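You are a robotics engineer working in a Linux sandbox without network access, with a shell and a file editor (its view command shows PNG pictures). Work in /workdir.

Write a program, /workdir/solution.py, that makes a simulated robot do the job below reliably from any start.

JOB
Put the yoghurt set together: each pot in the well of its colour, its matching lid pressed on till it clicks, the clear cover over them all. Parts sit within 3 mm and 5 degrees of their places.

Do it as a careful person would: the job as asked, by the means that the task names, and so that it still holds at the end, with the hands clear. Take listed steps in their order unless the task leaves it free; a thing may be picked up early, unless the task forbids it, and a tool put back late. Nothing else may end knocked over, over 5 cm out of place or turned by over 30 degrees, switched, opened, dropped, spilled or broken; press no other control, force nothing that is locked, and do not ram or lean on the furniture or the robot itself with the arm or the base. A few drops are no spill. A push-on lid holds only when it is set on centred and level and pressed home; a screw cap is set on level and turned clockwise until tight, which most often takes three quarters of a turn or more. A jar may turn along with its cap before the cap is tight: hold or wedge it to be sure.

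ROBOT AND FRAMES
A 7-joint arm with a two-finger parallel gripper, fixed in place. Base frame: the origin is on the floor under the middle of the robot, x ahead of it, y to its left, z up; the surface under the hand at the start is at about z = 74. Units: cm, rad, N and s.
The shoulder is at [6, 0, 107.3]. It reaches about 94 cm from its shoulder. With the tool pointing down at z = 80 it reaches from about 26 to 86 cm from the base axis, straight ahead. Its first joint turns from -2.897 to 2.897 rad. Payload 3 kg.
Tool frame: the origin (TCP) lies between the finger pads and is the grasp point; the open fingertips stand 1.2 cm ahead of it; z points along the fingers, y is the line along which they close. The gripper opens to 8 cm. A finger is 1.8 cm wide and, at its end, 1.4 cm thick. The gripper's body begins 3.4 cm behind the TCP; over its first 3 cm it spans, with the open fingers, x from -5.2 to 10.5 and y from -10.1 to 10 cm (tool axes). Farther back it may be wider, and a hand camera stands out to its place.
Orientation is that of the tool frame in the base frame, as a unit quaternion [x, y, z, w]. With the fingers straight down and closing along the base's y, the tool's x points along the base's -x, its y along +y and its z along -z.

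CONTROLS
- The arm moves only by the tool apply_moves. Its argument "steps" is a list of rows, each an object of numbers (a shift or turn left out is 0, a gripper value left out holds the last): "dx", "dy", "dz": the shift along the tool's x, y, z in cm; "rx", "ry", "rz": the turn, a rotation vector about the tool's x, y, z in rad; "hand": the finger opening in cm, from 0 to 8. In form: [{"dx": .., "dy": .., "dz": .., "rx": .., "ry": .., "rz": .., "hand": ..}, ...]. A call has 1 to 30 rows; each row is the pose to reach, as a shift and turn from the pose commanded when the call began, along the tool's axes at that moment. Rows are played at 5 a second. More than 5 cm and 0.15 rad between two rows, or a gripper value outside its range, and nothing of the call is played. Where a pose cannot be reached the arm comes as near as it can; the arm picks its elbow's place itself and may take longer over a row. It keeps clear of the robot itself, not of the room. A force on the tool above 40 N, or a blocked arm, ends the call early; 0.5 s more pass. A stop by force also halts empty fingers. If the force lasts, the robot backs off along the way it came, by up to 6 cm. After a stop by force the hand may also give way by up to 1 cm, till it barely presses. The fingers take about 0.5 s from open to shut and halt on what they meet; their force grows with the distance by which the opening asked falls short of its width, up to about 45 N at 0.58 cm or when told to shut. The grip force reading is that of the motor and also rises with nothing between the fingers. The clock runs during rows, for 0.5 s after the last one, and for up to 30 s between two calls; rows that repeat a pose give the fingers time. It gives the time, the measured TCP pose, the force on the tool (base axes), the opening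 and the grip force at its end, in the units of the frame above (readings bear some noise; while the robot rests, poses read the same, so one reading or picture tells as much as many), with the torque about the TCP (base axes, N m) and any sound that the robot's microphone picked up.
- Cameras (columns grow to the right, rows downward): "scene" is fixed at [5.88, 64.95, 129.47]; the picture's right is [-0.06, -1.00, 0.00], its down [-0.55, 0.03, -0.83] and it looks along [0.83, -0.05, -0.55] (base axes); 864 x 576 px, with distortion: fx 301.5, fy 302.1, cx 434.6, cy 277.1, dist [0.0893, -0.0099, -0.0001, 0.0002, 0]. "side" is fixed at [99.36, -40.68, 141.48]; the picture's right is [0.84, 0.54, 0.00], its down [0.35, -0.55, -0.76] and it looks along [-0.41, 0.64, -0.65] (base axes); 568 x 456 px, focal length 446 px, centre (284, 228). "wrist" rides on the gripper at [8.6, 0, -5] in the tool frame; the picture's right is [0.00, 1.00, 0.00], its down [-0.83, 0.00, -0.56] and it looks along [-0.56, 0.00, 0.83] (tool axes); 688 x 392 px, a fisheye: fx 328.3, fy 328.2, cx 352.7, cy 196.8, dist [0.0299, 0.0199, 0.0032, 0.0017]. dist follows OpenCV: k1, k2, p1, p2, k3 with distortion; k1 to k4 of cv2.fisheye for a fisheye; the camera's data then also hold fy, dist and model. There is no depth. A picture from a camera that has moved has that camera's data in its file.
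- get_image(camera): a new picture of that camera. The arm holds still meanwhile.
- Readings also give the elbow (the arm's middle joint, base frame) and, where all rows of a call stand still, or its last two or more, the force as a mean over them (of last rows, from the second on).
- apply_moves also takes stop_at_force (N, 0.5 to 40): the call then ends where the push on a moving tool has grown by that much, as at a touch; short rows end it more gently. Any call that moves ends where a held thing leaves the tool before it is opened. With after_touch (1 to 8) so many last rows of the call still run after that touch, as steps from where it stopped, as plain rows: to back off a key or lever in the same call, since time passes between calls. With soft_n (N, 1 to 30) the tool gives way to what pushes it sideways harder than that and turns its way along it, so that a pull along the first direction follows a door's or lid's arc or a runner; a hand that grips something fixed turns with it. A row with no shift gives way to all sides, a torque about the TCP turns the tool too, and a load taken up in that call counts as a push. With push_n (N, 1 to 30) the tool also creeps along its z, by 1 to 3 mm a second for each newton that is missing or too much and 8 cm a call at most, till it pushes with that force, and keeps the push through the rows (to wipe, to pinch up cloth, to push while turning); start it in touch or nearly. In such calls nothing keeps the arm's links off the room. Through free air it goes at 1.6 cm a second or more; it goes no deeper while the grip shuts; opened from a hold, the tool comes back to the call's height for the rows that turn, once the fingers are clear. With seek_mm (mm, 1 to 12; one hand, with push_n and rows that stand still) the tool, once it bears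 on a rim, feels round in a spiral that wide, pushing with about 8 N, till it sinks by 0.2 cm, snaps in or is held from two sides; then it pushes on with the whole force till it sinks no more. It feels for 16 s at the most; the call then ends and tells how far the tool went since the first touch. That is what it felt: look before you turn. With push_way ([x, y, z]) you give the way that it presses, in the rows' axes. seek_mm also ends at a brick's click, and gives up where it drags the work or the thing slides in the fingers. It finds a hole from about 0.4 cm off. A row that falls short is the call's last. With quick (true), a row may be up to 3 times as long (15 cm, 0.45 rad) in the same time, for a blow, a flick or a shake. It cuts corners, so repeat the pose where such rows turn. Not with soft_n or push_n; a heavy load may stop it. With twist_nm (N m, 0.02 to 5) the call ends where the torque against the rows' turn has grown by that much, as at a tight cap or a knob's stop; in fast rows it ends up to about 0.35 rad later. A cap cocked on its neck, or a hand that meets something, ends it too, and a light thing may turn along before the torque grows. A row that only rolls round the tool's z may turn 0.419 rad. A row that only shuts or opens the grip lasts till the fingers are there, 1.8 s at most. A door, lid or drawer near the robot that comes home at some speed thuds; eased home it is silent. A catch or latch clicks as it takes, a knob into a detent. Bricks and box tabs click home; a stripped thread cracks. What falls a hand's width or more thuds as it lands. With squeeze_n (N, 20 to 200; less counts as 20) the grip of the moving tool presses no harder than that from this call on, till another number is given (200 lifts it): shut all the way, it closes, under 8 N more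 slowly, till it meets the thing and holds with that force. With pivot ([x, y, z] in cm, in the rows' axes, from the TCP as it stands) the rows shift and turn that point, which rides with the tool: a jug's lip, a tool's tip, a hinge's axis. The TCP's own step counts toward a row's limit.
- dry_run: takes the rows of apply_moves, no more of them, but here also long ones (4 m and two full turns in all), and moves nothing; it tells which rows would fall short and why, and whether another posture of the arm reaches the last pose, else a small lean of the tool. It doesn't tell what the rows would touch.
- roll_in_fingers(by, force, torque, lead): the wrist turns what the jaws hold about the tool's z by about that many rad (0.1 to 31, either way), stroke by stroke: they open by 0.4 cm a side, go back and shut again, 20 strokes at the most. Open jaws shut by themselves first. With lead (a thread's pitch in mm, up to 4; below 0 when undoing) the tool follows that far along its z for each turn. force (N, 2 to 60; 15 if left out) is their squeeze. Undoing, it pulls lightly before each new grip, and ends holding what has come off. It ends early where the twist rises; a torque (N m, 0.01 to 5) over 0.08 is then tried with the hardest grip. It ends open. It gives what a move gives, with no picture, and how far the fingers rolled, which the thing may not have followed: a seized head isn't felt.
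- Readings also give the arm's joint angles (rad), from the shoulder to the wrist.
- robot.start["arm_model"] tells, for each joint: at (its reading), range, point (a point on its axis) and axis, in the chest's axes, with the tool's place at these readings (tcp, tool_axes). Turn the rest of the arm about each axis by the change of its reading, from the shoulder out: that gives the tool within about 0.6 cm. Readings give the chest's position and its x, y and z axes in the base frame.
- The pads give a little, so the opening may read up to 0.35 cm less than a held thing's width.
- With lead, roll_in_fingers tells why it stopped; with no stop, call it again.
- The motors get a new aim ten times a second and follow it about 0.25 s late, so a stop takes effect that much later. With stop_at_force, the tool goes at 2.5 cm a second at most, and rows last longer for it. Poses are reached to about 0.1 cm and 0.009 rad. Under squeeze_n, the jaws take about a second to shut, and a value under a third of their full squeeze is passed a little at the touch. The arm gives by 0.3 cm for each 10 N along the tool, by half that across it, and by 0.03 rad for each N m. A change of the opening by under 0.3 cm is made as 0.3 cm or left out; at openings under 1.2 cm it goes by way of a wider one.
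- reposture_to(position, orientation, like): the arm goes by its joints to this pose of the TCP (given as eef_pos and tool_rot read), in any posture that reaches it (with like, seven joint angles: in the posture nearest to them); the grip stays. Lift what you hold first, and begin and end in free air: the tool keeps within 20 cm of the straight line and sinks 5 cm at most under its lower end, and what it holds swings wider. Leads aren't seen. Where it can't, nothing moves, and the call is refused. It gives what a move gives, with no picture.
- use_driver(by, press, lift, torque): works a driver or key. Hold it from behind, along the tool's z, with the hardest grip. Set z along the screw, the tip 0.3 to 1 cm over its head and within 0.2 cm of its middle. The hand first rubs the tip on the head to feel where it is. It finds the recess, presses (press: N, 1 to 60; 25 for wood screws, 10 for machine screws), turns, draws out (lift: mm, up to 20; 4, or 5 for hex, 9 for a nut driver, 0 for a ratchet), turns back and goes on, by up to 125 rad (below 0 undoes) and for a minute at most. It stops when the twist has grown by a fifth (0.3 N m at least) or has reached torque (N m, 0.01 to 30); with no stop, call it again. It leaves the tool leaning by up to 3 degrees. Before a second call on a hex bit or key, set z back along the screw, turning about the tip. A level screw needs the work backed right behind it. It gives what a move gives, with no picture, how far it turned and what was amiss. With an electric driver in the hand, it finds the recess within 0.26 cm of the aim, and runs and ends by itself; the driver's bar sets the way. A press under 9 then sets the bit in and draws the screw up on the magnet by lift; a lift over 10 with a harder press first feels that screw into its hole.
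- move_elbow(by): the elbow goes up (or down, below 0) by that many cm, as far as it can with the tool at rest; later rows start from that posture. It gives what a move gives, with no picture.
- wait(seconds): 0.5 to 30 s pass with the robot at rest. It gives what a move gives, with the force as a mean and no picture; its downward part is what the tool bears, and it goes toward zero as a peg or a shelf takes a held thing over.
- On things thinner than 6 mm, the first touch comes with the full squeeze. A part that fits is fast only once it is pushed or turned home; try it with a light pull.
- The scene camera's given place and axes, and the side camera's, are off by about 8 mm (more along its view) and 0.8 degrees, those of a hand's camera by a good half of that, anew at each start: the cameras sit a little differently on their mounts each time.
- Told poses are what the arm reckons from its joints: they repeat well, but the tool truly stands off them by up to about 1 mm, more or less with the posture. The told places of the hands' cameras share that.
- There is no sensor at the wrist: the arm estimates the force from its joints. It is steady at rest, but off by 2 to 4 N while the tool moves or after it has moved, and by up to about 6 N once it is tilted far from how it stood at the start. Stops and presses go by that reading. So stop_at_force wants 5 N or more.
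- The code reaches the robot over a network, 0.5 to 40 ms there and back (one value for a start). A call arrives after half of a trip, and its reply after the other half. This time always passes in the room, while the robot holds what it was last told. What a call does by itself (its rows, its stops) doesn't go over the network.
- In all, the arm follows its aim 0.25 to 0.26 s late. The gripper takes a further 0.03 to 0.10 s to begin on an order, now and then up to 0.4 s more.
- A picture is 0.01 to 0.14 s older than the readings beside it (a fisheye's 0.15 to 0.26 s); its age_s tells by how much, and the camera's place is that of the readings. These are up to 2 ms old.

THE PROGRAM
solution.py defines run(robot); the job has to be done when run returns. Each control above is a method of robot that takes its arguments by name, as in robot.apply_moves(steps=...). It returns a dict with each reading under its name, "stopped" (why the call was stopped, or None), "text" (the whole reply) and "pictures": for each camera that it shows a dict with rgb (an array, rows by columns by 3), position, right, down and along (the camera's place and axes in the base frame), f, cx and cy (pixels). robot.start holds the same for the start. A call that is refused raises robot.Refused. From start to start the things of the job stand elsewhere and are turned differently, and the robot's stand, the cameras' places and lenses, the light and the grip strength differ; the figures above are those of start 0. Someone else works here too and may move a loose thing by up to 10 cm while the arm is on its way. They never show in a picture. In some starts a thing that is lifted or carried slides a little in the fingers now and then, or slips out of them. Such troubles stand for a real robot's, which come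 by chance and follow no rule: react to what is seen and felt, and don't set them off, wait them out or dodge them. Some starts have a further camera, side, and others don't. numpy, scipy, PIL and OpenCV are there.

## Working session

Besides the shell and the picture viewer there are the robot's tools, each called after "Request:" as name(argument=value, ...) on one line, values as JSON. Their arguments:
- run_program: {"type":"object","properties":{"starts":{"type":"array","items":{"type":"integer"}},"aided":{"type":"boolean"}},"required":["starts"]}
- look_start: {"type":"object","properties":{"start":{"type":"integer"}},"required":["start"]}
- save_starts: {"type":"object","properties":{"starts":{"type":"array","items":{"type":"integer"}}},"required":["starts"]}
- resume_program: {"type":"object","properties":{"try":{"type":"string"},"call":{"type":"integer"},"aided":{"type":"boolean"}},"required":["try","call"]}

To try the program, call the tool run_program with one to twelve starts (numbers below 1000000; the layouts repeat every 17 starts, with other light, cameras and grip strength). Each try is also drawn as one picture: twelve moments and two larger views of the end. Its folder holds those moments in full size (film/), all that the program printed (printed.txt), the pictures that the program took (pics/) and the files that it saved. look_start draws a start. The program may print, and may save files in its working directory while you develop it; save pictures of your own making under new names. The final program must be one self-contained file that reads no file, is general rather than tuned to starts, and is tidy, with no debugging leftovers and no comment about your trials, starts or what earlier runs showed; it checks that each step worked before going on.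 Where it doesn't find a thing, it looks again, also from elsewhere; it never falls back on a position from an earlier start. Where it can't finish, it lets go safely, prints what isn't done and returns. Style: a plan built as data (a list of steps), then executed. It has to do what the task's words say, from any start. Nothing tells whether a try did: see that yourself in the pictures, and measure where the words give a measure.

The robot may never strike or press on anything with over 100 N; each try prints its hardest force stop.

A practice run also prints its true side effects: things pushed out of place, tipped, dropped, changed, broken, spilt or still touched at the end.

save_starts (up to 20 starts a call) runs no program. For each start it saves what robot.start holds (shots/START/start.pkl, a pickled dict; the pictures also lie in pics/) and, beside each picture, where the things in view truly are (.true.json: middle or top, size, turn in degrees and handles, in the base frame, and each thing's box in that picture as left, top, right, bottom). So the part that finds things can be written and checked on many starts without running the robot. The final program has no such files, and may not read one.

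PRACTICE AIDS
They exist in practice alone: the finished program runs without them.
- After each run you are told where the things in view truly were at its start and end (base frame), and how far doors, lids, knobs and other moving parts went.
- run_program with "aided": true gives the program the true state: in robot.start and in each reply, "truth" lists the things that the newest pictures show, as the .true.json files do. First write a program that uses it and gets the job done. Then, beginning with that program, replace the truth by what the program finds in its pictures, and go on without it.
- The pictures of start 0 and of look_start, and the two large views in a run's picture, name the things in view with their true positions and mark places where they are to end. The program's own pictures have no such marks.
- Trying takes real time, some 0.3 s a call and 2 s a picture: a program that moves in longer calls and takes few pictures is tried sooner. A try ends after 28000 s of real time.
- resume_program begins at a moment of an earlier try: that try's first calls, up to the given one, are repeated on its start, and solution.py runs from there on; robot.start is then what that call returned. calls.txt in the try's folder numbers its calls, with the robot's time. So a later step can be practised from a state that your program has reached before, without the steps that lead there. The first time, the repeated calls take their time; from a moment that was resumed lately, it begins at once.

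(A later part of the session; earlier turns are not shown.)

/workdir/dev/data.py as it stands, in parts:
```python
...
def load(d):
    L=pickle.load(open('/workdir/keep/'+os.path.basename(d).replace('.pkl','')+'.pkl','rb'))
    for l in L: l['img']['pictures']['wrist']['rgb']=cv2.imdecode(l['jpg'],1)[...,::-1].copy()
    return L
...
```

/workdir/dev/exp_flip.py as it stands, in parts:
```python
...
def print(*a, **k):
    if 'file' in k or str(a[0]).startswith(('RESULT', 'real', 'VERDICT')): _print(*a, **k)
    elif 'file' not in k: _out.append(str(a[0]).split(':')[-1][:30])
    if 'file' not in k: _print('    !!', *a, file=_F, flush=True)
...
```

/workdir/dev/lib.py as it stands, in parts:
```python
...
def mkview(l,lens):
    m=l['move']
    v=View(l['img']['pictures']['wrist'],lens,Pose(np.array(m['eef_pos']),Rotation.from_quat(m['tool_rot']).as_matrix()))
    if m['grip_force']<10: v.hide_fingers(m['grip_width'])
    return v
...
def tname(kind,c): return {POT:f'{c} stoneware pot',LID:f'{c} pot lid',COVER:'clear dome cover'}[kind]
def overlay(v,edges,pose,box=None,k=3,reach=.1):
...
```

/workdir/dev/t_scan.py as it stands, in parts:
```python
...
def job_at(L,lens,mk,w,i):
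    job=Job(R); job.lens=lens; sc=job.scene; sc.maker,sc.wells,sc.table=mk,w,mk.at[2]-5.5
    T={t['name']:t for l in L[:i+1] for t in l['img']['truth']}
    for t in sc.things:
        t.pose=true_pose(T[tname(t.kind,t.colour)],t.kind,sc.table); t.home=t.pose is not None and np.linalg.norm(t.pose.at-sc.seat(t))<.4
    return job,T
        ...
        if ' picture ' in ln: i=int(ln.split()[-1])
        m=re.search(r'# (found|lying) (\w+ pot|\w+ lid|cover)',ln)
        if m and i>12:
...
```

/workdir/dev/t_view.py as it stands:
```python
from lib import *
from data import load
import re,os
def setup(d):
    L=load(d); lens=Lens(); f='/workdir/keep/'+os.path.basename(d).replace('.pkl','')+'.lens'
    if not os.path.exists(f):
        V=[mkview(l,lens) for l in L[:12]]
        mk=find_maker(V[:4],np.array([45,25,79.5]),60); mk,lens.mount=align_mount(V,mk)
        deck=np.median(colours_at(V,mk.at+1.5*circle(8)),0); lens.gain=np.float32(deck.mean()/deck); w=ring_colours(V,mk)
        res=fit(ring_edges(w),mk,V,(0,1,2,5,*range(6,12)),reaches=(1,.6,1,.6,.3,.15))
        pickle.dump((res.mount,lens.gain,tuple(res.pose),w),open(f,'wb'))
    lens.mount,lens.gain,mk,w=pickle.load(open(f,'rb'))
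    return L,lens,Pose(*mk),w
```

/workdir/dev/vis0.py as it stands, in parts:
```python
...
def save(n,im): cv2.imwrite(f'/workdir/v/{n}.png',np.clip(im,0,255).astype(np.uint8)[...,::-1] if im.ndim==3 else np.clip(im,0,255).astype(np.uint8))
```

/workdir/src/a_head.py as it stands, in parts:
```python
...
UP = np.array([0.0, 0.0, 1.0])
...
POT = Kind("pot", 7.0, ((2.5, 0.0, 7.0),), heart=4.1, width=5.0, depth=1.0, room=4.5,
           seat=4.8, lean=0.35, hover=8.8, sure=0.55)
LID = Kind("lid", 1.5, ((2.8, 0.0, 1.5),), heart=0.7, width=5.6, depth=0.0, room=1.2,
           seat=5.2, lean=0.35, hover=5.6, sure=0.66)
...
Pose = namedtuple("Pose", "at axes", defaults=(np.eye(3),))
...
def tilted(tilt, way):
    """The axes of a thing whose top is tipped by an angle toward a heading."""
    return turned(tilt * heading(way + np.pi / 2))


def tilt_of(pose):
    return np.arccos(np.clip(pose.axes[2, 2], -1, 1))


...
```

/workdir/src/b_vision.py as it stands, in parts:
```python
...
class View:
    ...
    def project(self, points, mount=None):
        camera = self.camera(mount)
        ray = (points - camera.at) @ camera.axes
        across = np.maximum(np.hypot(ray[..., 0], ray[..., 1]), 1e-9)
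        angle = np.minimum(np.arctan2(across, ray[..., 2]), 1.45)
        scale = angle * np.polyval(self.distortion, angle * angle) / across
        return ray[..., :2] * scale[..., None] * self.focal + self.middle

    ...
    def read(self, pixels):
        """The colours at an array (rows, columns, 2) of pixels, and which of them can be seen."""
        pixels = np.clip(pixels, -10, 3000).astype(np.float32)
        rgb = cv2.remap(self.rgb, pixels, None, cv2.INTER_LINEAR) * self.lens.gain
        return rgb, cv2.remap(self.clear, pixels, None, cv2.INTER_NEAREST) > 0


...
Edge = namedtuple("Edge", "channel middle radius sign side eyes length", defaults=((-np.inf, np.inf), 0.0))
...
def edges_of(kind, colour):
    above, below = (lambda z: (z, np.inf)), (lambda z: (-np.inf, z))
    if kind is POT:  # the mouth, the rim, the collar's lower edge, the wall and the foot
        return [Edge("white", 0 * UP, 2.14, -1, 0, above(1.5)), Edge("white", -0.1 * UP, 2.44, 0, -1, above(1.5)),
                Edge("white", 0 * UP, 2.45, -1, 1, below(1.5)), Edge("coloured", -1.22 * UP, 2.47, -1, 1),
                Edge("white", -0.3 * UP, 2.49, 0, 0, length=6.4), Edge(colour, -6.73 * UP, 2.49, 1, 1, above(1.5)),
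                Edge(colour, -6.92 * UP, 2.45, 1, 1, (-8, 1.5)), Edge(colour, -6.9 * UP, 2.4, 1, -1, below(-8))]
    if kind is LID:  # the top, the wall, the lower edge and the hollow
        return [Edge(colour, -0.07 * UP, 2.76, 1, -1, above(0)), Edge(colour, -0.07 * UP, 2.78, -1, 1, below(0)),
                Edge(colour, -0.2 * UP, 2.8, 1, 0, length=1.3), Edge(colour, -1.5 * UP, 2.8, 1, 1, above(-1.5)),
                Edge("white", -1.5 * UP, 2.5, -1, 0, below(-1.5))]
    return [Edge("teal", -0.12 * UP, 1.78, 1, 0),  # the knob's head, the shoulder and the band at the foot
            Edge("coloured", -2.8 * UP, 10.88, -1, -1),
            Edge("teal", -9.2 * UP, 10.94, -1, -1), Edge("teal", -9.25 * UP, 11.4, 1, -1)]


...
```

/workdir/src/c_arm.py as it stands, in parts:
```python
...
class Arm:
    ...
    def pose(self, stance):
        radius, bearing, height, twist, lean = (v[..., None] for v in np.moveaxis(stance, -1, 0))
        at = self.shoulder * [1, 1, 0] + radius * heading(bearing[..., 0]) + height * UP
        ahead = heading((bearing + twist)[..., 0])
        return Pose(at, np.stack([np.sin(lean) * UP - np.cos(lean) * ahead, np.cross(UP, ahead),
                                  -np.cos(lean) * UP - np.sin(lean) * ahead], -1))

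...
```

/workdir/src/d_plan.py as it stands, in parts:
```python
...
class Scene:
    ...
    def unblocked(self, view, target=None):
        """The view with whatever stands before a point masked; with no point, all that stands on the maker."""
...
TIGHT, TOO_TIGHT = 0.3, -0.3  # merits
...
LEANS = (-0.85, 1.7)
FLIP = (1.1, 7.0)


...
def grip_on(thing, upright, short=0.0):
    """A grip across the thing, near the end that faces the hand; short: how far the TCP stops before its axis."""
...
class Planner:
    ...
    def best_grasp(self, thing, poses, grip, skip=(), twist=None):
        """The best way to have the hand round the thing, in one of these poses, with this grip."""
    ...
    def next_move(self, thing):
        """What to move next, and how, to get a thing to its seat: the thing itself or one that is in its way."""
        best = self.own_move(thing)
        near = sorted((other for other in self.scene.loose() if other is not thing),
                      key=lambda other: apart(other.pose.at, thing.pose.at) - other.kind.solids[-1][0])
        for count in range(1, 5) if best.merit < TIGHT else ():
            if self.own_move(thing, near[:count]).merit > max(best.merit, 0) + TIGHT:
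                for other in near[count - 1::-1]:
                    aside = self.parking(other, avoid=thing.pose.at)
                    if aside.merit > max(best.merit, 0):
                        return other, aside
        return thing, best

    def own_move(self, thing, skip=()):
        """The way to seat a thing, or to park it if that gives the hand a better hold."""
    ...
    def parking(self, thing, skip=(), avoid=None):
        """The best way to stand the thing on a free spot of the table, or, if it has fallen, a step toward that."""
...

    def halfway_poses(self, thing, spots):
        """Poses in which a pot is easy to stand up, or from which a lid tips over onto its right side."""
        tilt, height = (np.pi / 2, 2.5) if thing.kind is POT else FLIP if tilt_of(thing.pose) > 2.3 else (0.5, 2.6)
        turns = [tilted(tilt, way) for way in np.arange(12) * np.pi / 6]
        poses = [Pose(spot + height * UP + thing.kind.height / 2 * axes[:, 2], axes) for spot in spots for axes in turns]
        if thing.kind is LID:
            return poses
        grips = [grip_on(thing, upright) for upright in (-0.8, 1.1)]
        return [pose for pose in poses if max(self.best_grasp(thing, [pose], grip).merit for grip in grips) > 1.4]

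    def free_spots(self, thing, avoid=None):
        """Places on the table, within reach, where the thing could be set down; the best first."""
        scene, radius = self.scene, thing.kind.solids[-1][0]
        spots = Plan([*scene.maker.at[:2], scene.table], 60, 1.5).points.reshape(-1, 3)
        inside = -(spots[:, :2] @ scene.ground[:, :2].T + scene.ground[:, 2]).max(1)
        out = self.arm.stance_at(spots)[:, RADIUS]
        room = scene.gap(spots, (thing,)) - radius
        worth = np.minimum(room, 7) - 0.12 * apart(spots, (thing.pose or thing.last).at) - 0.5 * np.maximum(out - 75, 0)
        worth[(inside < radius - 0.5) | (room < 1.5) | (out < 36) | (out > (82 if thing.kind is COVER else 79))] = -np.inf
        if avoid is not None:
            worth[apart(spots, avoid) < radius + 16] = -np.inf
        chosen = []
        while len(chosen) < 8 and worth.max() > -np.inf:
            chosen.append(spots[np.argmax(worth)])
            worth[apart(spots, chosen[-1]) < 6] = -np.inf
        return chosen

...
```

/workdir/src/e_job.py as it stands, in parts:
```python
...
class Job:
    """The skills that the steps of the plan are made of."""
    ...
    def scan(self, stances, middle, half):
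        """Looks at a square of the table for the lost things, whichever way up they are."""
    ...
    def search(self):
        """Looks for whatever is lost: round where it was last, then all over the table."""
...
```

```bash
cd /workdir && grep -n -E 'red lid|red pot lid|!!|above|repos|options|blue lid|green' runs/017_start71/moves.txt | sed -n '25,140p' | cut -c1-190
```

```text
202:    !! RESULT A yellow no plan True
205:    # check red lid True 0.82 82 [0.03, -0.01, 0.0]
209:111 repos 0 {'position': [59.001514454021084, -10.326317796013933, 110.0], 'like': [-0.19260186218259853, 0.0, 0.0, 2.0, -1.1550338187708558e-17, 1.141594904207345, 0.0], 'orientation': 
212:    TRUE red pot lid [34.5, -5.6, 74.7] -> [40.6, -10.3, 83.8] tilt 112
213:    # held red lid 0.96 150 [0.04, 0.04, -0.06] 0.01
222:    TRUE red pot lid [40.6, -10.3, 83.8] -> [40.1, -11.6, 74.7] tilt 180
227:    # check blue lid False 1.00 34 [-0.05, -0.05, 0.0]
229:    # options [0.9, 0.88, 0.96, 0.41, 1.22]
230:    # lying red lid [39.96, -11.61, 73.99] 3.14 0.95
231:    # take red lid red lid 1.56 [35.9, -0.33, 75.82, 1.52, -0.49] [41.03, -11.3, 76.81]
234:    # check red lid True 0.87 117 [0.03, 0.01, 0.0]
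238:129 repos 0 {'position': [57.10705005936881, -17.427586823559338, 110.0], 'like': [-0.3288113373214525, 0.0, 0.0, 2.0, 0.0, 1.141594904207345, 0.0], 'orientation': [0.16366604267337453, 
241:    TRUE red pot lid [40.1, -11.6, 74.7] -> [40.8, -11.9, 80.9] tilt 93
242:    # held red lid 0.84 168 [-0.03, 0.12, 0.01] 0.01
251:    TRUE red pot lid [40.8, -11.9, 80.9] -> [40.1, -11.9, 76.8] tilt 90
256:    # check blue lid False 1.00 35 [0.03, -0.08, 0.0]
261:    # options [0.89, 0.89, 0.59, 1.01, 0.73]
262:    # lying red lid [39.72, -12.62, 76.79] 1.57 0.96
263:    # take red lid red lid 1.67 [35.97, -0.37, 76.79, -1.72, 0.59] [56.02, 36.05, 77.25]
266:    # check red lid True 0.86 90 [0.0, 0.05, 0.0]
272:    TRUE red pot lid [40.1, -11.9, 76.8] -> [55.7, 36.1, 80.7] tilt 151
273:    # held red lid 0.63 127 [-0.25, 0.05, 0.21] 0.05
282:    TRUE red pot lid [55.7, 36.1, 80.7] -> [54.9, 36.0, 74.7] tilt 180
289:    # options [0.94, 0.72, 0.97, 0.38, 0.96]
290:    # lying red lid [54.8, 35.82, 75.49] 0.00 0.96
291:    # take red lid red lid 1.58 [60.53, 0.63, 75.49, 0.0, 0.0] [44.86, 12.54, 84.69]
295:    # check red lid True 0.76 73 [0.11, 0.21, 0.0]
301:    TRUE red pot lid [54.9, 36.0, 74.7] -> [44.9, 12.5, 89.6] tilt 180
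302:    # held red lid 0.87 128 [-0.06, 0.06, 0.01] 0.03
310:    !! seat: the red lid doesn't go home
313:    # held red lid 0.86 128 [-0.04, 0.02, 0.06] 0.03
321:    !! seat: the red lid doesn't go home
324:    TRUE red pot lid [44.9, 12.5, 89.4] -> [54.2, 36.0, 78.7] tilt 180
325:    # held red lid 0.86 128 [-0.05, 0.02, 0.01] 0.03
333:    !! RESULT B red 180/180@1 90/90@2 180/0@1  the red lid doesn't go home  the red lid doesn't go home False
337:    TRUE red pot lid [54.2, 36.0, 78.7] -> [54.0, 35.9, 74.7] tilt 180
362:    # options [0.81, 0.57, 0.89, 0.55, 1.06]
363:    # lying red lid [53.95, 35.92, 73.99] 3.14 0.92
365:    # options [1.04, 0.78, 0.92, 0.36, 1.19]
370:    # check red lid False 0.58 82 [0.02, -0.02, 0.0]
379:    # check red lid False 0.77 51 [-0.06, -0.05, 0.0]
394:    # check red lid False 0.69 34 [0.1, -0.01, 0.0]
398:    # options [0.81, 0.63, 0.98, 0.6, 0.9]
404:    # check red lid False 0.86 59 [-0.02, -0.02, 0.0]
425:    !! RESULT A purple 180/180@0 180/180@1 0/0@2 True
428:    # check green lid False 0.95 69 [0.01, 0.03, 0.0]
429:    # check blue lid True 1.00 100 [0.05, 0.02, 0.0]
438:    # held blue lid 0.98 151 [0.04, 0.1, -0.08] 0.01
455:    # options [0.84, 0.71, 0.93, 0.69, 1.19]
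456:    # lying blue lid [39.22, -21.75, 73.99] 3.14 0.94
457:    # take blue lid blue lid 1.56 [39.71, -0.58, 75.82, 1.42, -0.49] [43.66, -26.17, 76.81]
460:    # check blue lid True 0.77 101 [-0.02, -0.02, 0.0]
468:    # held blue lid 0.81 162 [-0.08, -0.05, 0.03] 0.01
483:    # check green lid False 1.00 33 [0.04, 0.16, 0.0]
486:    # options [0.94, 0.82, 0.41, 1.1, 0.52]
487:    # lying blue lid [44.18, -26.3, 76.79] 1.57 0.91
488:    # take blue lid green lid 1.45 [60.32, -0.73, 75.49, 0.0, 0.0] [42.16, -7.42, 75.49]
491:    # check green lid True 0.95 91 [-0.01, 0.05, 0.0]
496:    TRUE green pot lid [50.8, -40.3, 74.7] -> [42.3, -7.4, 78.7] tilt 0
497:    # held green lid 0.94 138 [-0.02, 0.04, 0.02] 0.02
506:    TRUE green pot lid [42.3, -7.4, 78.7] -> [42.2, -7.4, 74.7] tilt 0
512:    # check blue lid False 1.00 38 [-0.02, -0.0, 0.0]
513:    # options [0.92, 0.47, 1.09, 0.32, 0.64]
514:    # found green lid [42.13, -7.42, 75.49] 0.93 8.21 0.00
515:    # take blue lid green lid 1.45 [36.88, -0.2, 75.49, 0.71, 0.0] [42.16, -7.42, 75.49]
518:    # check green lid True 0.96 92 [0.01, 0.04, 0.0]
523:    TRUE green pot lid [42.2, -7.4, 74.7] -> [42.2, -7.4, 78.8] tilt 1
524:    # held green lid 0.93 139 [-0.01, -0.02, 0.02] 0.02
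533:    TRUE green pot lid [42.2, -7.4, 78.8] -> [42.2, -7.4, 74.7] tilt 0
538:    # check blue lid False 1.00 36 [0.01, -0.02, 0.0]
540:    # options [0.93, 0.56, 1.1, 0.38, 0.7]
541:    # found green lid [42.14, -7.47, 75.49] 0.95 10.07 0.00
542:    # take blue lid green lid 1.45 [36.9, -0.2, 75.49, 0.71, 0.0] [42.16, -7.42, 75.49]
545:    # check green lid True 0.97 93 [0.04, 0.06, 0.0]
550:    TRUE green pot lid [42.2, -7.4, 74.7] -> [42.2, -7.4, 78.7] tilt 0
551:    # held green lid 0.93 137 [0.03, 0.05, 0.01] 0.02
560:    TRUE green pot lid [42.2, -7.4, 78.7] -> [42.2, -7.4, 74.7] tilt 0
565:    # check blue lid False 1.00 38 [-0.01, -0.05, 0.0]
566:    # options [0.94, 0.47, 1.11, 0.38, 0.6]
567:    # found green lid [42.11, -7.45, 75.49] 0.92 8.54 0.00
568:    # take blue lid green lid 1.45 [36.88, -0.2, 75.49, 0.71, 0.0] [42.16, -7.42, 75.49]
571:    # check green lid True 0.97 93 [0.05, 0.06, 0.0]
576:    TRUE green pot lid [42.2, -7.4, 74.7] -> [42.2, -7.4, 78.7] tilt 1
577:    # held green lid 0.94 140 [0.01, 0.05, 0.0] 0.01
584:    !! seat: the blue lid doesn't come to stand within reach
587:    TRUE green pot lid [42.2, -7.4, 78.7] -> [42.2, -7.4, 74.7] tilt 0
592:    # check blue lid False 1.00 36 [0.06, -0.1, 0.0]
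594:    # options [0.93, 0.49, 1.08, 0.29, 0.67]
595:    # found green lid [42.13, -7.4, 75.49] 0.93 6.85 0.00
596:    # take blue lid green lid 1.45 [36.9, -0.2, 75.49, 0.71, 0.0] [42.16, -7.42, 75.49]
599:    # check green lid True 0.96 95 [0.02, 0.03, 0.0]
604:    TRUE green pot lid [42.2, -7.4, 74.7] -> [42.2, -7.4, 78.7] tilt 0
605:    # held green lid 0.90 132 [-0.01, 0.04, -0.0] 0.02
614:    TRUE green pot lid [42.2, -7.4, 78.7] -> [42.2, -7.4, 74.7] tilt 0
619:    # check blue lid False 1.00 38 [-0.04, -0.02, 0.0]
620:    # options [0.95, 0.54, 1.1, 0.35, 0.68]
621:    # found green lid [42.11, -7.4, 75.49] 0.96 8.77 0.00
622:    # take blue lid green lid 1.45 [36.87, -0.2, 75.49, 0.71, 0.0] [42.16, -7.42, 75.49]
625:    # check green lid True 0.97 93 [0.04, 0.03, 0.0]
630:    TRUE green pot lid [42.2, -7.4, 74.7] -> [42.1, -7.4, 78.7] tilt 0
631:    # held green lid 0.94 140 [-0.0, 0.07, -0.02] 0.02
640:    TRUE green pot lid [42.1, -7.4, 78.7] -> [42.2, -7.4, 74.7] tilt 0
645:    # check blue lid False 1.00 34 [-0.04, -0.01, 0.0]
646:    # options [0.93, 0.5, 1.09, 0.4, 0.58]
647:    # found green lid [42.18, -7.41, 75.49] 0.92 6.82 0.00
648:    # take blue lid green lid 1.43 [36.93, -0.2, 75.49, 0.71, 0.0] [42.16, -7.42, 75.49]
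651:    # check green lid True 0.98 93 [0.04, 0.07, 0.0]
656:    TRUE green pot lid [42.2, -7.4, 74.7] -> [42.1, -7.4, 78.8] tilt 0
657:    # held green lid 0.95 140 [0.01, 0.01, -0.03] 0.02
666:    TRUE green pot lid [42.1, -7.4, 78.8] -> [42.2, -7.2, 74.7] tilt 0
671:    # check blue lid False 1.00 36 [-0.06, 0.03, 0.0]
673:    # options [0.95, 0.56, 1.1, 0.34, 0.68]
674:    # found green lid [42.05, -7.26, 75.49] 0.95 7.89 0.00
675:    # take blue lid green lid 1.34 [36.8, -0.2, 75.49, 0.71, 0.0] [42.16, -7.42, 75.49]
678:    # check green lid True 0.98 94 [0.07, 0.02, 0.0]
683:    TRUE green pot lid [42.2, -7.2, 74.7] -> [42.2, -7.4, 78.8] tilt 0
```

```bash
cd /workdir && grep -n -i -E 'stop|40' runs/017_start71/calls.txt | grep -v stop_at | head -5; grep -n -i -E 'above 40|force of|too|limit' runs/017_start71/moves.txt | head; sed -n '303,333p' runs/017_start71/moves.txt | cut -c1-260; tail -30 runs/017_start71/moves.txt | cut -c1-200
```

```text
40:40 76.2 s apply_moves
140:140 286.4 s apply_moves
195:195 402.1 s apply_moves
196:196 402.1 s get_image
197:197 403.6 s apply_moves
68:34 apply 15 {'stop_at_force': 8.0} t 67.3 [44.91, 12.57, 83.26] F [-0.5, -0.4, -0.2] g 4.99 34.6 q [1.02, 0.16, -0.65, 2.69, 0.28, 0.35, -3.34]  stopped in row 13: the force on the tool changed by as much as was asked; the commanded pose now lies on the row's line, as far along as the tool got 
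89:45 apply 15 {'stop_at_force': 8.0} t 87.6 [51.15, 16.33, 83.28] F [-0.5, 1.5, 2.3] g 4.9 35.1 q [0.98, 0.32, -0.58, 2.45, 0.41, 0.45, -3.33]  stopped in row 12: the force on the tool changed by as much as was asked; the commanded pose now lies on the row's line, as far along as the tool got 
111:57 apply 15 {'stop_at_force': 8.0} t 110.8 [57.45, 12.75, 83.29] F [-1.1, 0.3, -0.4] g 4.99 34.8 q [0.68, 0.39, -0.41, 2.29, 0.32, 0.51, -3.17]  stopped in row 13: the force on the tool changed by as much as was asked; the commanded pose now lies on the row's line, as far along as the tool got 
131:68 apply 15 {'stop_at_force': 8.0} t 135.5 [51.36, 1.8, 83.31] F [-0.1, -0.1, 0.7] g 4.99 34.9 q [0.59, 0.24, -0.5, 2.54, 0.3, 0.4, -2.76]  stopped in row 13: the force on the tool changed by as much as was asked; the commanded pose now lies on the row's line, as far along as the tool got 
151:79 apply 15 {'stop_at_force': 8.0} t 159.6 [45.04, 5.4, 83.34] F [-0.9, 1.8, 0.7] g 4.93 34.7 q [0.52, 0.09, -0.35, 2.74, 0.1, 0.32, -1.99]  stopped in row 13: the force on the tool changed by as much as was asked; the commanded pose now lies on the row's line, as far along as the tool got 
171:90 apply 15 {'stop_at_force': 8.0} t 184.5 [57.57, 5.51, 83.33] F [-1.0, 0.1, 0.2] g 4.99 34.4 q [0.56, 0.37, -0.42, 2.32, 0.32, 0.5, -1.24]  stopped in row 13: the force on the tool changed by as much as was asked; the commanded pose now lies on the row's line, as far along as the tool got 
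193:101 apply 15 {'stop_at_force': 8.0} t 204.0 [51.43, 1.81, 85.0] F [0.4, -0.3, 0.9] g 5.47 34.6 q [0.67, 0.27, -0.61, 2.4, 0.23, 0.74, -0.16]  stopped in row 12: the force on the tool changed by as much as was asked; the commanded pose now lies on the row's line, as far along as the tool got 
195:102 apply 26 {'stop_at_force': 20.0} t 206.2 [51.42, 1.82, 84.85] F [-2.4, 1.1, -0.4] g 5.47 34.9 q [0.66, 0.27, -0.6, 2.4, 0.24, 0.73, -0.18] snap stopped in row 8: the force on the tool changed by as much as was asked; the commanded pose now lies on the row's line, as far along as the tool got 
245:133 apply 15 {'stop_at_force': 8.0} t 275.3 [40.08, -12.98, 76.85] F [-0.5, -1.4, -2.0] g 5.44 34.9 q [-0.59, 0.47, -0.14, 2.52, 1.32, 1.12, 0.14]  stopped in row 12: the force on the tool changed by as much as was asked; the commanded pose now lies on the row's line, as far along as the tool got 
307:168 apply 15 {'stop_at_force': 8.0} t 344.4 [45.02, 12.62, 85.78] F [-0.6, -0.1, 2.5] g 5.44 35.4 q [0.11, 0.04, 0.2, 2.7, -0.01, 0.4, -0.7]  stopped in row 5: the force on the tool changed by as much as was asked; the commanded pose now lies on the row's line, as far along as the tool got 
    # grip [0.01, 0.03, -0.06]
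    # maker 0.86 255 [0.03, 0.01, 0.0]
    # seated red pot 0.91 96 [0.07, 0.08, 0.0]
167 apply 12 {'stop_at_force': 8.0} t 342.9 [45.0, 12.59, 86.04] F [-0.5, 0.3, 0.1] g 5.44 34.6 q [0.11, 0.03, 0.2, 2.7, -0.02, 0.41, -0.7]   
168 apply 15 {'stop_at_force': 8.0} t 344.4 [45.02, 12.62, 85.78] F [-0.6, -0.1, 2.5] g 5.44 35.4 q [0.11, 0.04, 0.2, 2.7, -0.01, 0.4, -0.7]  stopped in row 5: the force on the tool changed by as much as was asked; the commanded pose now lies on the row's line
    # touch [0.05, 0.03, 1.15] [-0.6, -0.1, 2.5] 
169 apply 3  t 345.5 [44.95, 12.61, 90.28] F [-0.5, 1.6, -1.1] g 5.44 35.0 q [0.12, -0.1, 0.2, 2.7, 0.05, 0.54, -0.74]   
    !! seat: the red lid doesn't go home
170 apply 3  t 346.6 [44.93, 12.5, 90.16] F [-0.5, -0.2, -0.3] g 5.44 34.7 q [0.12, -0.1, 0.2, 2.7, 0.05, 0.54, -0.74]   
171 picture 50
    # held red lid 0.86 128 [-0.04, 0.02, 0.06] 0.03
    # grip [0.02, 0.04, -0.07]
    # maker 0.85 263 [-0.03, -0.06, 0.0]
    # seated red pot 0.91 98 [0.07, 0.07, 0.0]
172 apply 12 {'stop_at_force': 8.0} t 349.6 [44.95, 12.53, 86.05] F [-1.5, 1.3, -0.4] g 5.44 34.9 q [0.11, 0.03, 0.2, 2.7, -0.0, 0.41, -0.71]   
173 apply 15 {'stop_at_force': 8.0} t 351.1 [44.97, 12.64, 85.79] F [-1.2, -0.5, 0.8] g 5.44 34.4 q [0.11, 0.04, 0.2, 2.7, -0.03, 0.4, -0.68]  stopped in row 5: the force on the tool changed by as much as was asked; the commanded pose now lies on the row's lin
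    # touch [-0.03, 0.07, 1.16] [-1.2, -0.5, 0.8] 
174 apply 3  t 352.2 [44.95, 12.53, 90.24] F [-1.2, 0.3, -2.2] g 5.44 35.3 q [0.12, -0.1, 0.2, 2.7, 0.04, 0.54, -0.74]   
    !! seat: the red lid doesn't go home
175 apply 18  t 356.4 [54.21, 36.03, 79.42] F [-2.0, 0.8, -0.6] g 5.44 35.3 q [0.4, 0.61, 0.24, 2.0, -0.25, 0.55, -0.55]   
176 picture 51
    TRUE red pot lid [44.9, 12.5, 89.4] -> [54.2, 36.0, 78.7] tilt 180
    # held red lid 0.86 128 [-0.05, 0.02, 0.01] 0.03
    # grip [-0.12, 0.02, 0.04]
    # check orange lid False 0.84 41 [-0.0, 0.09, 0.0]
177 apply 9 {'stop_at_force': 8.0} t 358.7 [54.18, 35.9, 76.93] F [-1.0, -0.2, 0.4] g 5.44 35.4 q [0.41, 0.67, 0.22, 1.99, -0.27, 0.51, -0.53]   
178 apply 15 {'stop_at_force': 8.0} t 362.1 [54.23, 35.84, 75.5] F [-1.2, -1.0, 1.4] g 5.44 34.6 q [0.42, 0.7, 0.21, 1.98, -0.28, 0.49, -0.53]  stopped in row 14: the force on the tool changed by as much as was asked; the commanded pose now lies on the row's l
    # touch [0.06, -0.04, -0.03] [-1.2, -1.0, 1.4] 
179 apply 3  t 363.8 [54.23, 35.84, 75.5] F [-1.5, -1.1, 0.5] g 7.04 0.2 q [0.42, 0.7, 0.21, 1.98, -0.28, 0.49, -0.53]   
180 apply 4  t 365.1 [54.25, 35.84, 82.51] F [-0.8, 1.2, 0.5] g 7.04 0.2 q [0.38, 0.55, 0.26, 2.02, -0.23, 0.6, -0.56]   
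    !! RESULT B red 180/180@1 90/90@2 180/0@1  the red lid doesn't go home  the red lid doesn't go home False
    TRUE green pot lid [42.2, -7.4, 78.8] -> [42.3, -7.4, 74.7] tilt 0
395 apply 5  t 790.6 [35.52, -5.19, 104.99] F [0.4, -0.3, -0.1] g 7.01 0.1 q [-0.13, -0.8, -0.04, 2.83, -0.04, 1.11, 0.03]   
396 picture 113
397 apply 4  t 791.9 [35.96, 2.07, 105.0] F [0.2, -1.1, -0.6] g 7.01 0.1 q [0.03, -0.8, 0.04, 2.83, 0.03, 1.11, -0.02]   
398 picture 114
    # check blue lid False 1.00 38 [-0.02, -0.03, 0.0]
    # options [0.93, 0.49, 1.08, 0.35, 0.62]
    # found green lid [42.25, -7.44, 75.49] 0.92 7.55 0.00
    # take blue lid green lid 1.43 [37.02, -0.2, 75.49, 0.71, 0.0] [42.16, -7.42, 75.49]
399 apply 10  t 800.3 [42.25, -7.4, 82.48] F [-0.7, -0.6, 1.1] g 7.01 0.1 q [0.04, 0.07, -0.22, 2.81, 0.06, 0.26, -0.75]   
400 picture 115
    # check green lid True 0.97 93 [0.02, 0.03, 0.0]
401 apply 18 {'stop_at_force': 8.0} t 804.4 [42.29, -7.43, 75.48] F [-0.7, 0.8, -0.8] g 7.01 0.0 q [-0.11, 0.35, -0.04, 2.75, 0.24, 0.04, -0.89]   
402 apply 3  t 805.7 [42.29, -7.43, 75.49] F [-0.4, 0.9, -0.6] g 5.5 35.0 q [-0.11, 0.35, -0.04, 2.75, 0.24, 0.04, -0.89]   
403 apply 9  t 808.1 [42.17, -7.39, 79.47] F [-0.6, -0.5, -0.7] g 5.5 35.0 q [0.02, 0.19, -0.17, 2.79, 0.2, 0.16, -0.86]   
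404 picture 116
    TRUE green pot lid [42.3, -7.4, 74.7] -> [42.2, -7.4, 78.7] tilt 0
    # held green lid 0.95 140 [-0.01, 0.02, -0.02] 0.02
    # grip [0.03, 0.03, -0.07]
405 apply 9 {'stop_at_force': 8.0} t 810.4 [42.18, -7.43, 76.81] F [0.9, -1.0, -0.1] g 5.5 34.3 q [-0.09, 0.3, -0.05, 2.77, 0.28, 0.08, -0.92]   
406 apply 15 {'stop_at_force': 8.0} t 813.3 [42.2, -7.42, 75.51] F [0.1, 0.1, 1.0] g 5.5 34.6 q [-0.09, 0.35, -0.04, 2.75, 0.28, 0.04, -0.92]  stopped in row 12: the force on the tool changed by as mu
    # touch [-0.0, 0.01, 0.08] [0.1, 0.1, 1.0] snap
407 apply 3  t 814.6 [42.19, -7.42, 75.5] F [0.1, -0.1, 0.8] g 7.01 0.1 q [-0.09, 0.35, -0.04, 2.75, 0.28, 0.04, -0.92]   
408 apply 4  t 815.9 [42.16, -7.48, 82.49] F [-1.1, -0.2, -0.4] g 7.01 0.0 q [0.09, 0.07, -0.27, 2.82, 0.07, 0.26, -0.76]   
    !! seat: the blue lid doesn't come to stand within reach
    !! RESULT B blue 180/180@2 90/90@1 0/0@0 0/0@0 0/0@0  the blue lid doesn't come to  0/0@0 0/0@0 0/0@0 0/0@0 0/0@0  the blue lid doesn't come to  False
    !! real 1717 s, cpu 103 s, calls 408, pictures 117
409 picture 117
    TRUE green pot lid [42.2, -7.4, 78.7] -> [42.9, -7.8, 74.7] tilt 0
    !! VERDICT [('red pot lid', [2.93, 19.7, -9.3], 180), ('orange pot lid', [23.31, 29.0, -9.3], 0), ('green pot lid', [-4.81, -10.5, -9.3], 0), ('blue pot lid', [-7.13, -28.9, -7.2], 90), ('cover', 
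```

```bash
cd /workdir && grep -h -o -E '\] (snap|thud|[a-z ]*) stopped.{0,90}' runs/017_start71/moves.txt | sed 's/[0-9]\+/N/g' | sort | uniq -c; grep -n -E 'stopped' runs/017_start71/moves.txt | grep -v 'as much as' | cut -c1-420;  grep -n -B6 -A3 -E 'stopped in row [0-9]+: (the force on the tool (went|was|rose|pass|exc)|a force)' runs/017_start71/moves.txt | cut -c1-220
```

```text
     19 ]  stopped in row N: the force on the tool changed by as much as was asked; the commanded pose now 
      2 ]  stopped in row N: the force on the tool changed by as much as was asked; the commanded pose now l
      1 ]  stopped in row N: the force on the tool passed its limit at N N (the readings are from after th
      2 ] snap stopped in row N: the force on the tool changed by as much as was asked; the commanded pose now l
580:326 apply 15 {'stop_at_force': 8.0} t 663.9 [42.25, -7.38, 75.47] F [-2.1, -1.2, 5.7] g 5.5 34.4 q [-0.18, 0.35, -0.0, 2.76, 0.06, 0.03, -0.76]  stopped in row 12: the force on the tool passed its limit at 40 N (the readings are from after the stop); the commanded pose is now the measured one 
574-323 apply 9  t 658.8 [42.22, -7.36, 79.42] F [-0.5, -0.5, 0.5] g 5.5 35.4 q [-0.15, 0.19, -0.04, 2.8, 0.04, 0.15, -0.74]   
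575-324 picture 91
576-    TRUE green pot lid [42.2, -7.4, 74.7] -> [42.2, -7.4, 78.7] tilt 1
577-    # held green lid 0.94 140 [0.01, 0.05, 0.0] 0.01
578-    # grip [0.1, 0.04, -0.06]
579-325 apply 9 {'stop_at_force': 8.0} t 661.2 [42.32, -7.44, 76.87] F [-0.5, 0.7, 0.2] g 5.5 34.7 q [-0.18, 0.29, -0.01, 2.77, 0.06, 0.08, -0.76]   
580:326 apply 15 {'stop_at_force': 8.0} t 663.9 [42.25, -7.38, 75.47] F [-2.1, -1.2, 5.7] g 5.5 34.4 q [-0.18, 0.35, -0.0, 2.76, 0.06, 0.03, -0.76]  stopped in row 12: the force on the tool passed its limit at 40 N (the 
581-    # touch [-0.02, 0.03, 0.04] [-2.1, -1.2, 5.7] snap
582-327 apply 3  t 665.4 [42.26, -7.37, 75.47] F [-0.8, 0.1, 0.4] g 7.01 0.2 q [-0.18, 0.35, -0.0, 2.76, 0.06, 0.03, -0.76]   
583-328 apply 4  t 666.7 [42.16, -7.44, 82.43] F [-1.0, -0.1, 0.3] g 7.01 0.1 q [-0.15, 0.07, -0.05, 2.82, 0.03, 0.25, -0.74]   
```

```bash
cd /workdir && cat > dev/t.py <<'E'
import glob,re,collections,numpy as np
R=collections.defaultdict(list)
for f in sorted(glob.glob('runs/*/moves.txt')):
    L=open(f).read().split('\n'); held=None
    for i,l in enumerate(L):
        m=re.search(r'# held (\w+ pot|\w+ lid|cover)',l)
        if m: held=m.group(1).split()[-1]; mk=False
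        if '# maker' in l: mk=True
        m=re.search(r'# touch \[(.*?)\] \[.*?\] ?(.*)',l)
        if m:
            pr=[x.split('# press ')[1] for x in L[i:i+6] if '# press' in x]
            R[held,mk,m.group(2),tuple((p.split()[0],p.split(']')[-1].strip()) for p in pr)].append((float(m.group(1).split(',')[2]),f[5:-10]))
for k,v in sorted(R.items(),key=str): print(k,len(v),np.percentile([x[0] for x in v],[0,10,50,90,100]).round(2),[x[1] for x in v[-3:]] if len(v)<30 else '')
E
python3 dev/t.py; grep -h -i -o 'heard[^\\]*' runs/017_start71/printed.txt | head -3; python3 - <<'E'
import pickle
L=pickle.load(open('/workdir/runs/017_start71/log.pkl','rb')); print(L[20]['move']['text'])
E
```

```text
('cover', False, 'snap', ()) 5 [-0.04  0.02  0.16  0.17  0.18] ['014_start49', '014_start52', '015_start49']
('cover', True, '', ()) 12 [-0.04 -0.04 -0.    0.03  0.03] ['015_start60', '017_start65', '017_start67']
('lid', False, '', ()) 59 [-0.62 -0.52 -0.44  0.11  3.61] 
('lid', False, 'snap', ()) 90 [-0.59 -0.53 -0.47  0.08  0.28] 
('lid', True, '', (('20.00', ''), ('32.00', 'snap'))) 23 [0.07 0.08 0.16 0.2  0.24] ['017_start70', '017_start70', '017_start75']
('lid', True, '', (('20.00', 'snap'),)) 95 [0.03 0.11 0.16 0.2  0.25] 
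('lid', True, '', ()) 83 [1.11 1.15 1.18 1.21 1.79] 
('pot', False, '', ()) 20 [-0.55 -0.13  0.02  0.23  0.4 ] ['017_start70', '017_start70', '017_start70']
('pot', False, 'snap', ()) 2 [0.16 0.17 0.23 0.29 0.3 ] ['015_start54', '015_start54']
('pot', True, '', ()) 171 [-0.15 -0.06 -0.01  0.04  1.69] 
clock: 113.3
eef_pos: [57.34, 12.77, 90.32]
tool_rot: [1.0, 0.019, 0.003, -0.001]
force: [-1.8, -0.5, -0.8]
mean force: [-1.8, -0.49, -0.09]
wrist_torque: [0.08, -0.13, -0.02]
grip_width: 6.37
grip_force: 0.1
joint angles: [0.73, 0.223, -0.48, 2.297, 0.169, 0.648, -3.056]
elbow: [19.1, 6.62, 136.52]
joints allow a turn about the tool's z of: [5.76, -0.698]
chest position: [-0.0, 0.01, 107.31]
chest axes: [[1.0, 0.0, 0.0], [0.0, 1.0, 0.0], [0.0, 0.0, 1.0]]
```

```bash
cd /workdir && python3 - <<'E'
b=open('src/b_vision.py').read()
b=b.replace('''                Edge("white", -1.5 * UP, 2.5, -1, 0, below(-1.5))]''','''                Edge(colour, -1.5 * UP, 2.8, 1, -1, (-11, -1.5)), Edge("white", -1.5 * UP, 2.5, -1, 0, below(-11))]''')
open('src/b_vision.py','w').write(b)
d=open('src/d_plan.py').read()
old=d[d.index('        for count in range(1, 5) if best.merit < TIGHT'):d.index('        return thing, best\n')]
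d=d.replace(old,'''        movable = []
        for other in near[:4] if best.merit < TIGHT else ():
            aside = self.parking(other, avoid=thing.pose.at)
            if aside.merit > max(best.merit, 0):
                movable.append(other)
                if self.own_move(thing, movable).merit > max(best.merit, 0) + TIGHT:
                    return other, aside
''')
d=d.replace('FLIP = (1.1, 7.0)\n','')
old=d[d.index('    def halfway_poses'):d.index('    def free_spots')]
d=d.replace(old,'''    def halfway_poses(self, thing, spots):
        """Poses in which a pot is easy to stand up, or from which a lid tips over onto its right side."""
        if thing.kind is POT:
            tilt, height = np.pi / 2, POT.width / 2
        else:
            tilt, height = (1.1, 7.0) if tilt_of(thing.pose) > 2.3 else (0.5, 2.6)
        poses = [Pose(spot + height * UP + thing.kind.height / 2 * axes[:, 2], axes)
                 for spot in spots for axes in tilted(tilt, np.arange(12) * np.pi / 6)]
        if thing.kind is LID:
            return poses
        grips = [grip_on(thing, upright) for upright in (-0.8, 1.1)]
        return [pose for pose in poses if max(self.best_grasp(thing, [pose], grip).merit for grip in grips) > 1.4]

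''')
open('src/d_plan.py','w').write(d)
E
cd dev; (python3 t_plan.py $(seq 0 16) > /tmp/plan.txt &) ; python3 t_scan.py ../keep/017_start7[15].pkl | tr ';' '\n' | grep -v -E ' (0: \w+ 0|180: \w+ 180) e=0.[0-2]'; cat /tmp/plan.txt
```

```text
 red lid 90: lying 90 e=0.01 s=0.93 [('cover', np.float64(0.58))]
 red lid 180: lying 0 e=0.21 s=0.97 
 blue lid 90: lying 90 e=0.03 s=0.92 
 orange lid 90: lying 111 e=21.54 s=0.72 
 orange lid 90: lying 90 e=0.06 s=0.99 
 blue lid 90: lying 90 e=0.07 s=1.00 
 green lid 90: lying 90 e=0.07 s=0.97 
0  [green pot r=89 park m=1.3,1.8 [3.  0.7]->[74.6  3.1  0.7]] t=1
1  [cover r=78 park m=1.8,1.8 [-1.6  0.5]->[54.2 -1.6  0.5]] [green lid r=86 park m=1.3,1.6 [3.1 0.4]->[74.6  3.1  0.4]] t=2
2  t=1
3  t=1
4  t=1
5  [green pot r=90 park m=1.3,1.8 [3.1 0.9]->[74.   2.   0.9]] t=1
6  [green pot r=89 park m=0.3,1.8 [2.5 1. ]->[74.3  1.9  1. ]] t=1
7  t=1
8  t=1
9  t=1
10  t=1
11  t=1
12  t=1
13  t=1
14  t=1
15  [orange pot r=87 park m=0.7,1.8 [3.1 0.5]->[79.   3.1  0.5]] t=1
16  t=1
```

```bash
cd /workdir/dev && cat > t_case.py <<'E'
from t_scan import *
d,name,tilt=sys.argv[1:4]; which=int(sys.argv[4]); L,lens,mk,w=setup(d); M=open('/workdir/runs/'+d+'/moves.txt').read().split('\n'); cases=[]
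for ln in M:
    if ' picture ' in ln: i=int(ln.split()[-1])
    if re.search('# (found|lying) '+name,ln) and i>12:
        job,T=job_at(L,lens,mk,w,i); t=next(t for t in job.scene.things if str(t)==name); tr=T[tname(t.kind,t.colour)]
        if tr['tilt']==int(tilt): cases.append((i,job,t,tr))
i,job,t,tr=cases[which]; t.pose=None; t.home=False; V=[mkview(l,lens) for l in L[i-2:i+1]]; job.tour=lambda s:V
Job.scan.__globals__['note']=lambda *a:print(*a); print(len(cases),tr['centre'])
job.scan(None,np.array(tr['centre']),24); rows=[]
for p in (t.pose.at,np.array(tr['centre'])):
    row=[]
    for v in V:
        m=v.project(p).round().astype(int).clip(45,[643,347]); row.append(overlay(job.scene.unblocked(v,p),edges_of(t.kind,t.colour),t.pose,(m[1]-45,m[1]+45,m[0]-45,m[0]+45),k=3))
    rows.append(np.hstack(row))
save(sys.argv[5],np.vstack(rows))
E
python3 t_case.py 017_start71 'red lid' 180 1 a; python3 t_case.py 017_start75 'orange lid' 90 0 b
```

```text
3 [54.9, 36.0, 74.7]
check purple lid False 0.7894736842105263 30 [-0.06   0.071  0.   ]
fallen red [55.9   36.5   74.793] 0.28232473 0.9733333333333334 73 [54.913 35.971 75.259]
options [0.944 0.84  0.956 0.364 0.956]
lying red lid [54.804 35.82  75.493] 0.0 0.9733333333333334
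2 [38.2, 33.2, 76.8]
check red lid False 1.0 34 [ 0.009 -0.027  0.   ]
fallen orange [49.2   25.2   89.202] 0.28299206 0.4909090909090909 54 [49.046 25.128 88.603]
fallen orange [56.7   28.7   83.202] 0.27433136 0.7205882352941176 49 [58.282 29.368 81.186]
fallen orange [35.2   41.2   90.402] 0.1932597 0.7205882352941176 49 [58.282 29.368 81.186]
fallen orange [30.7   27.2   90.402] 0.18756866 0.7205882352941176 49 [58.282 29.368 81.186]
options [0.77  0.538 0.77  0.562 0.669]
lying orange lid [58.269 29.388 81.2  ] 1.930334807361398 0.7205882352941176
```

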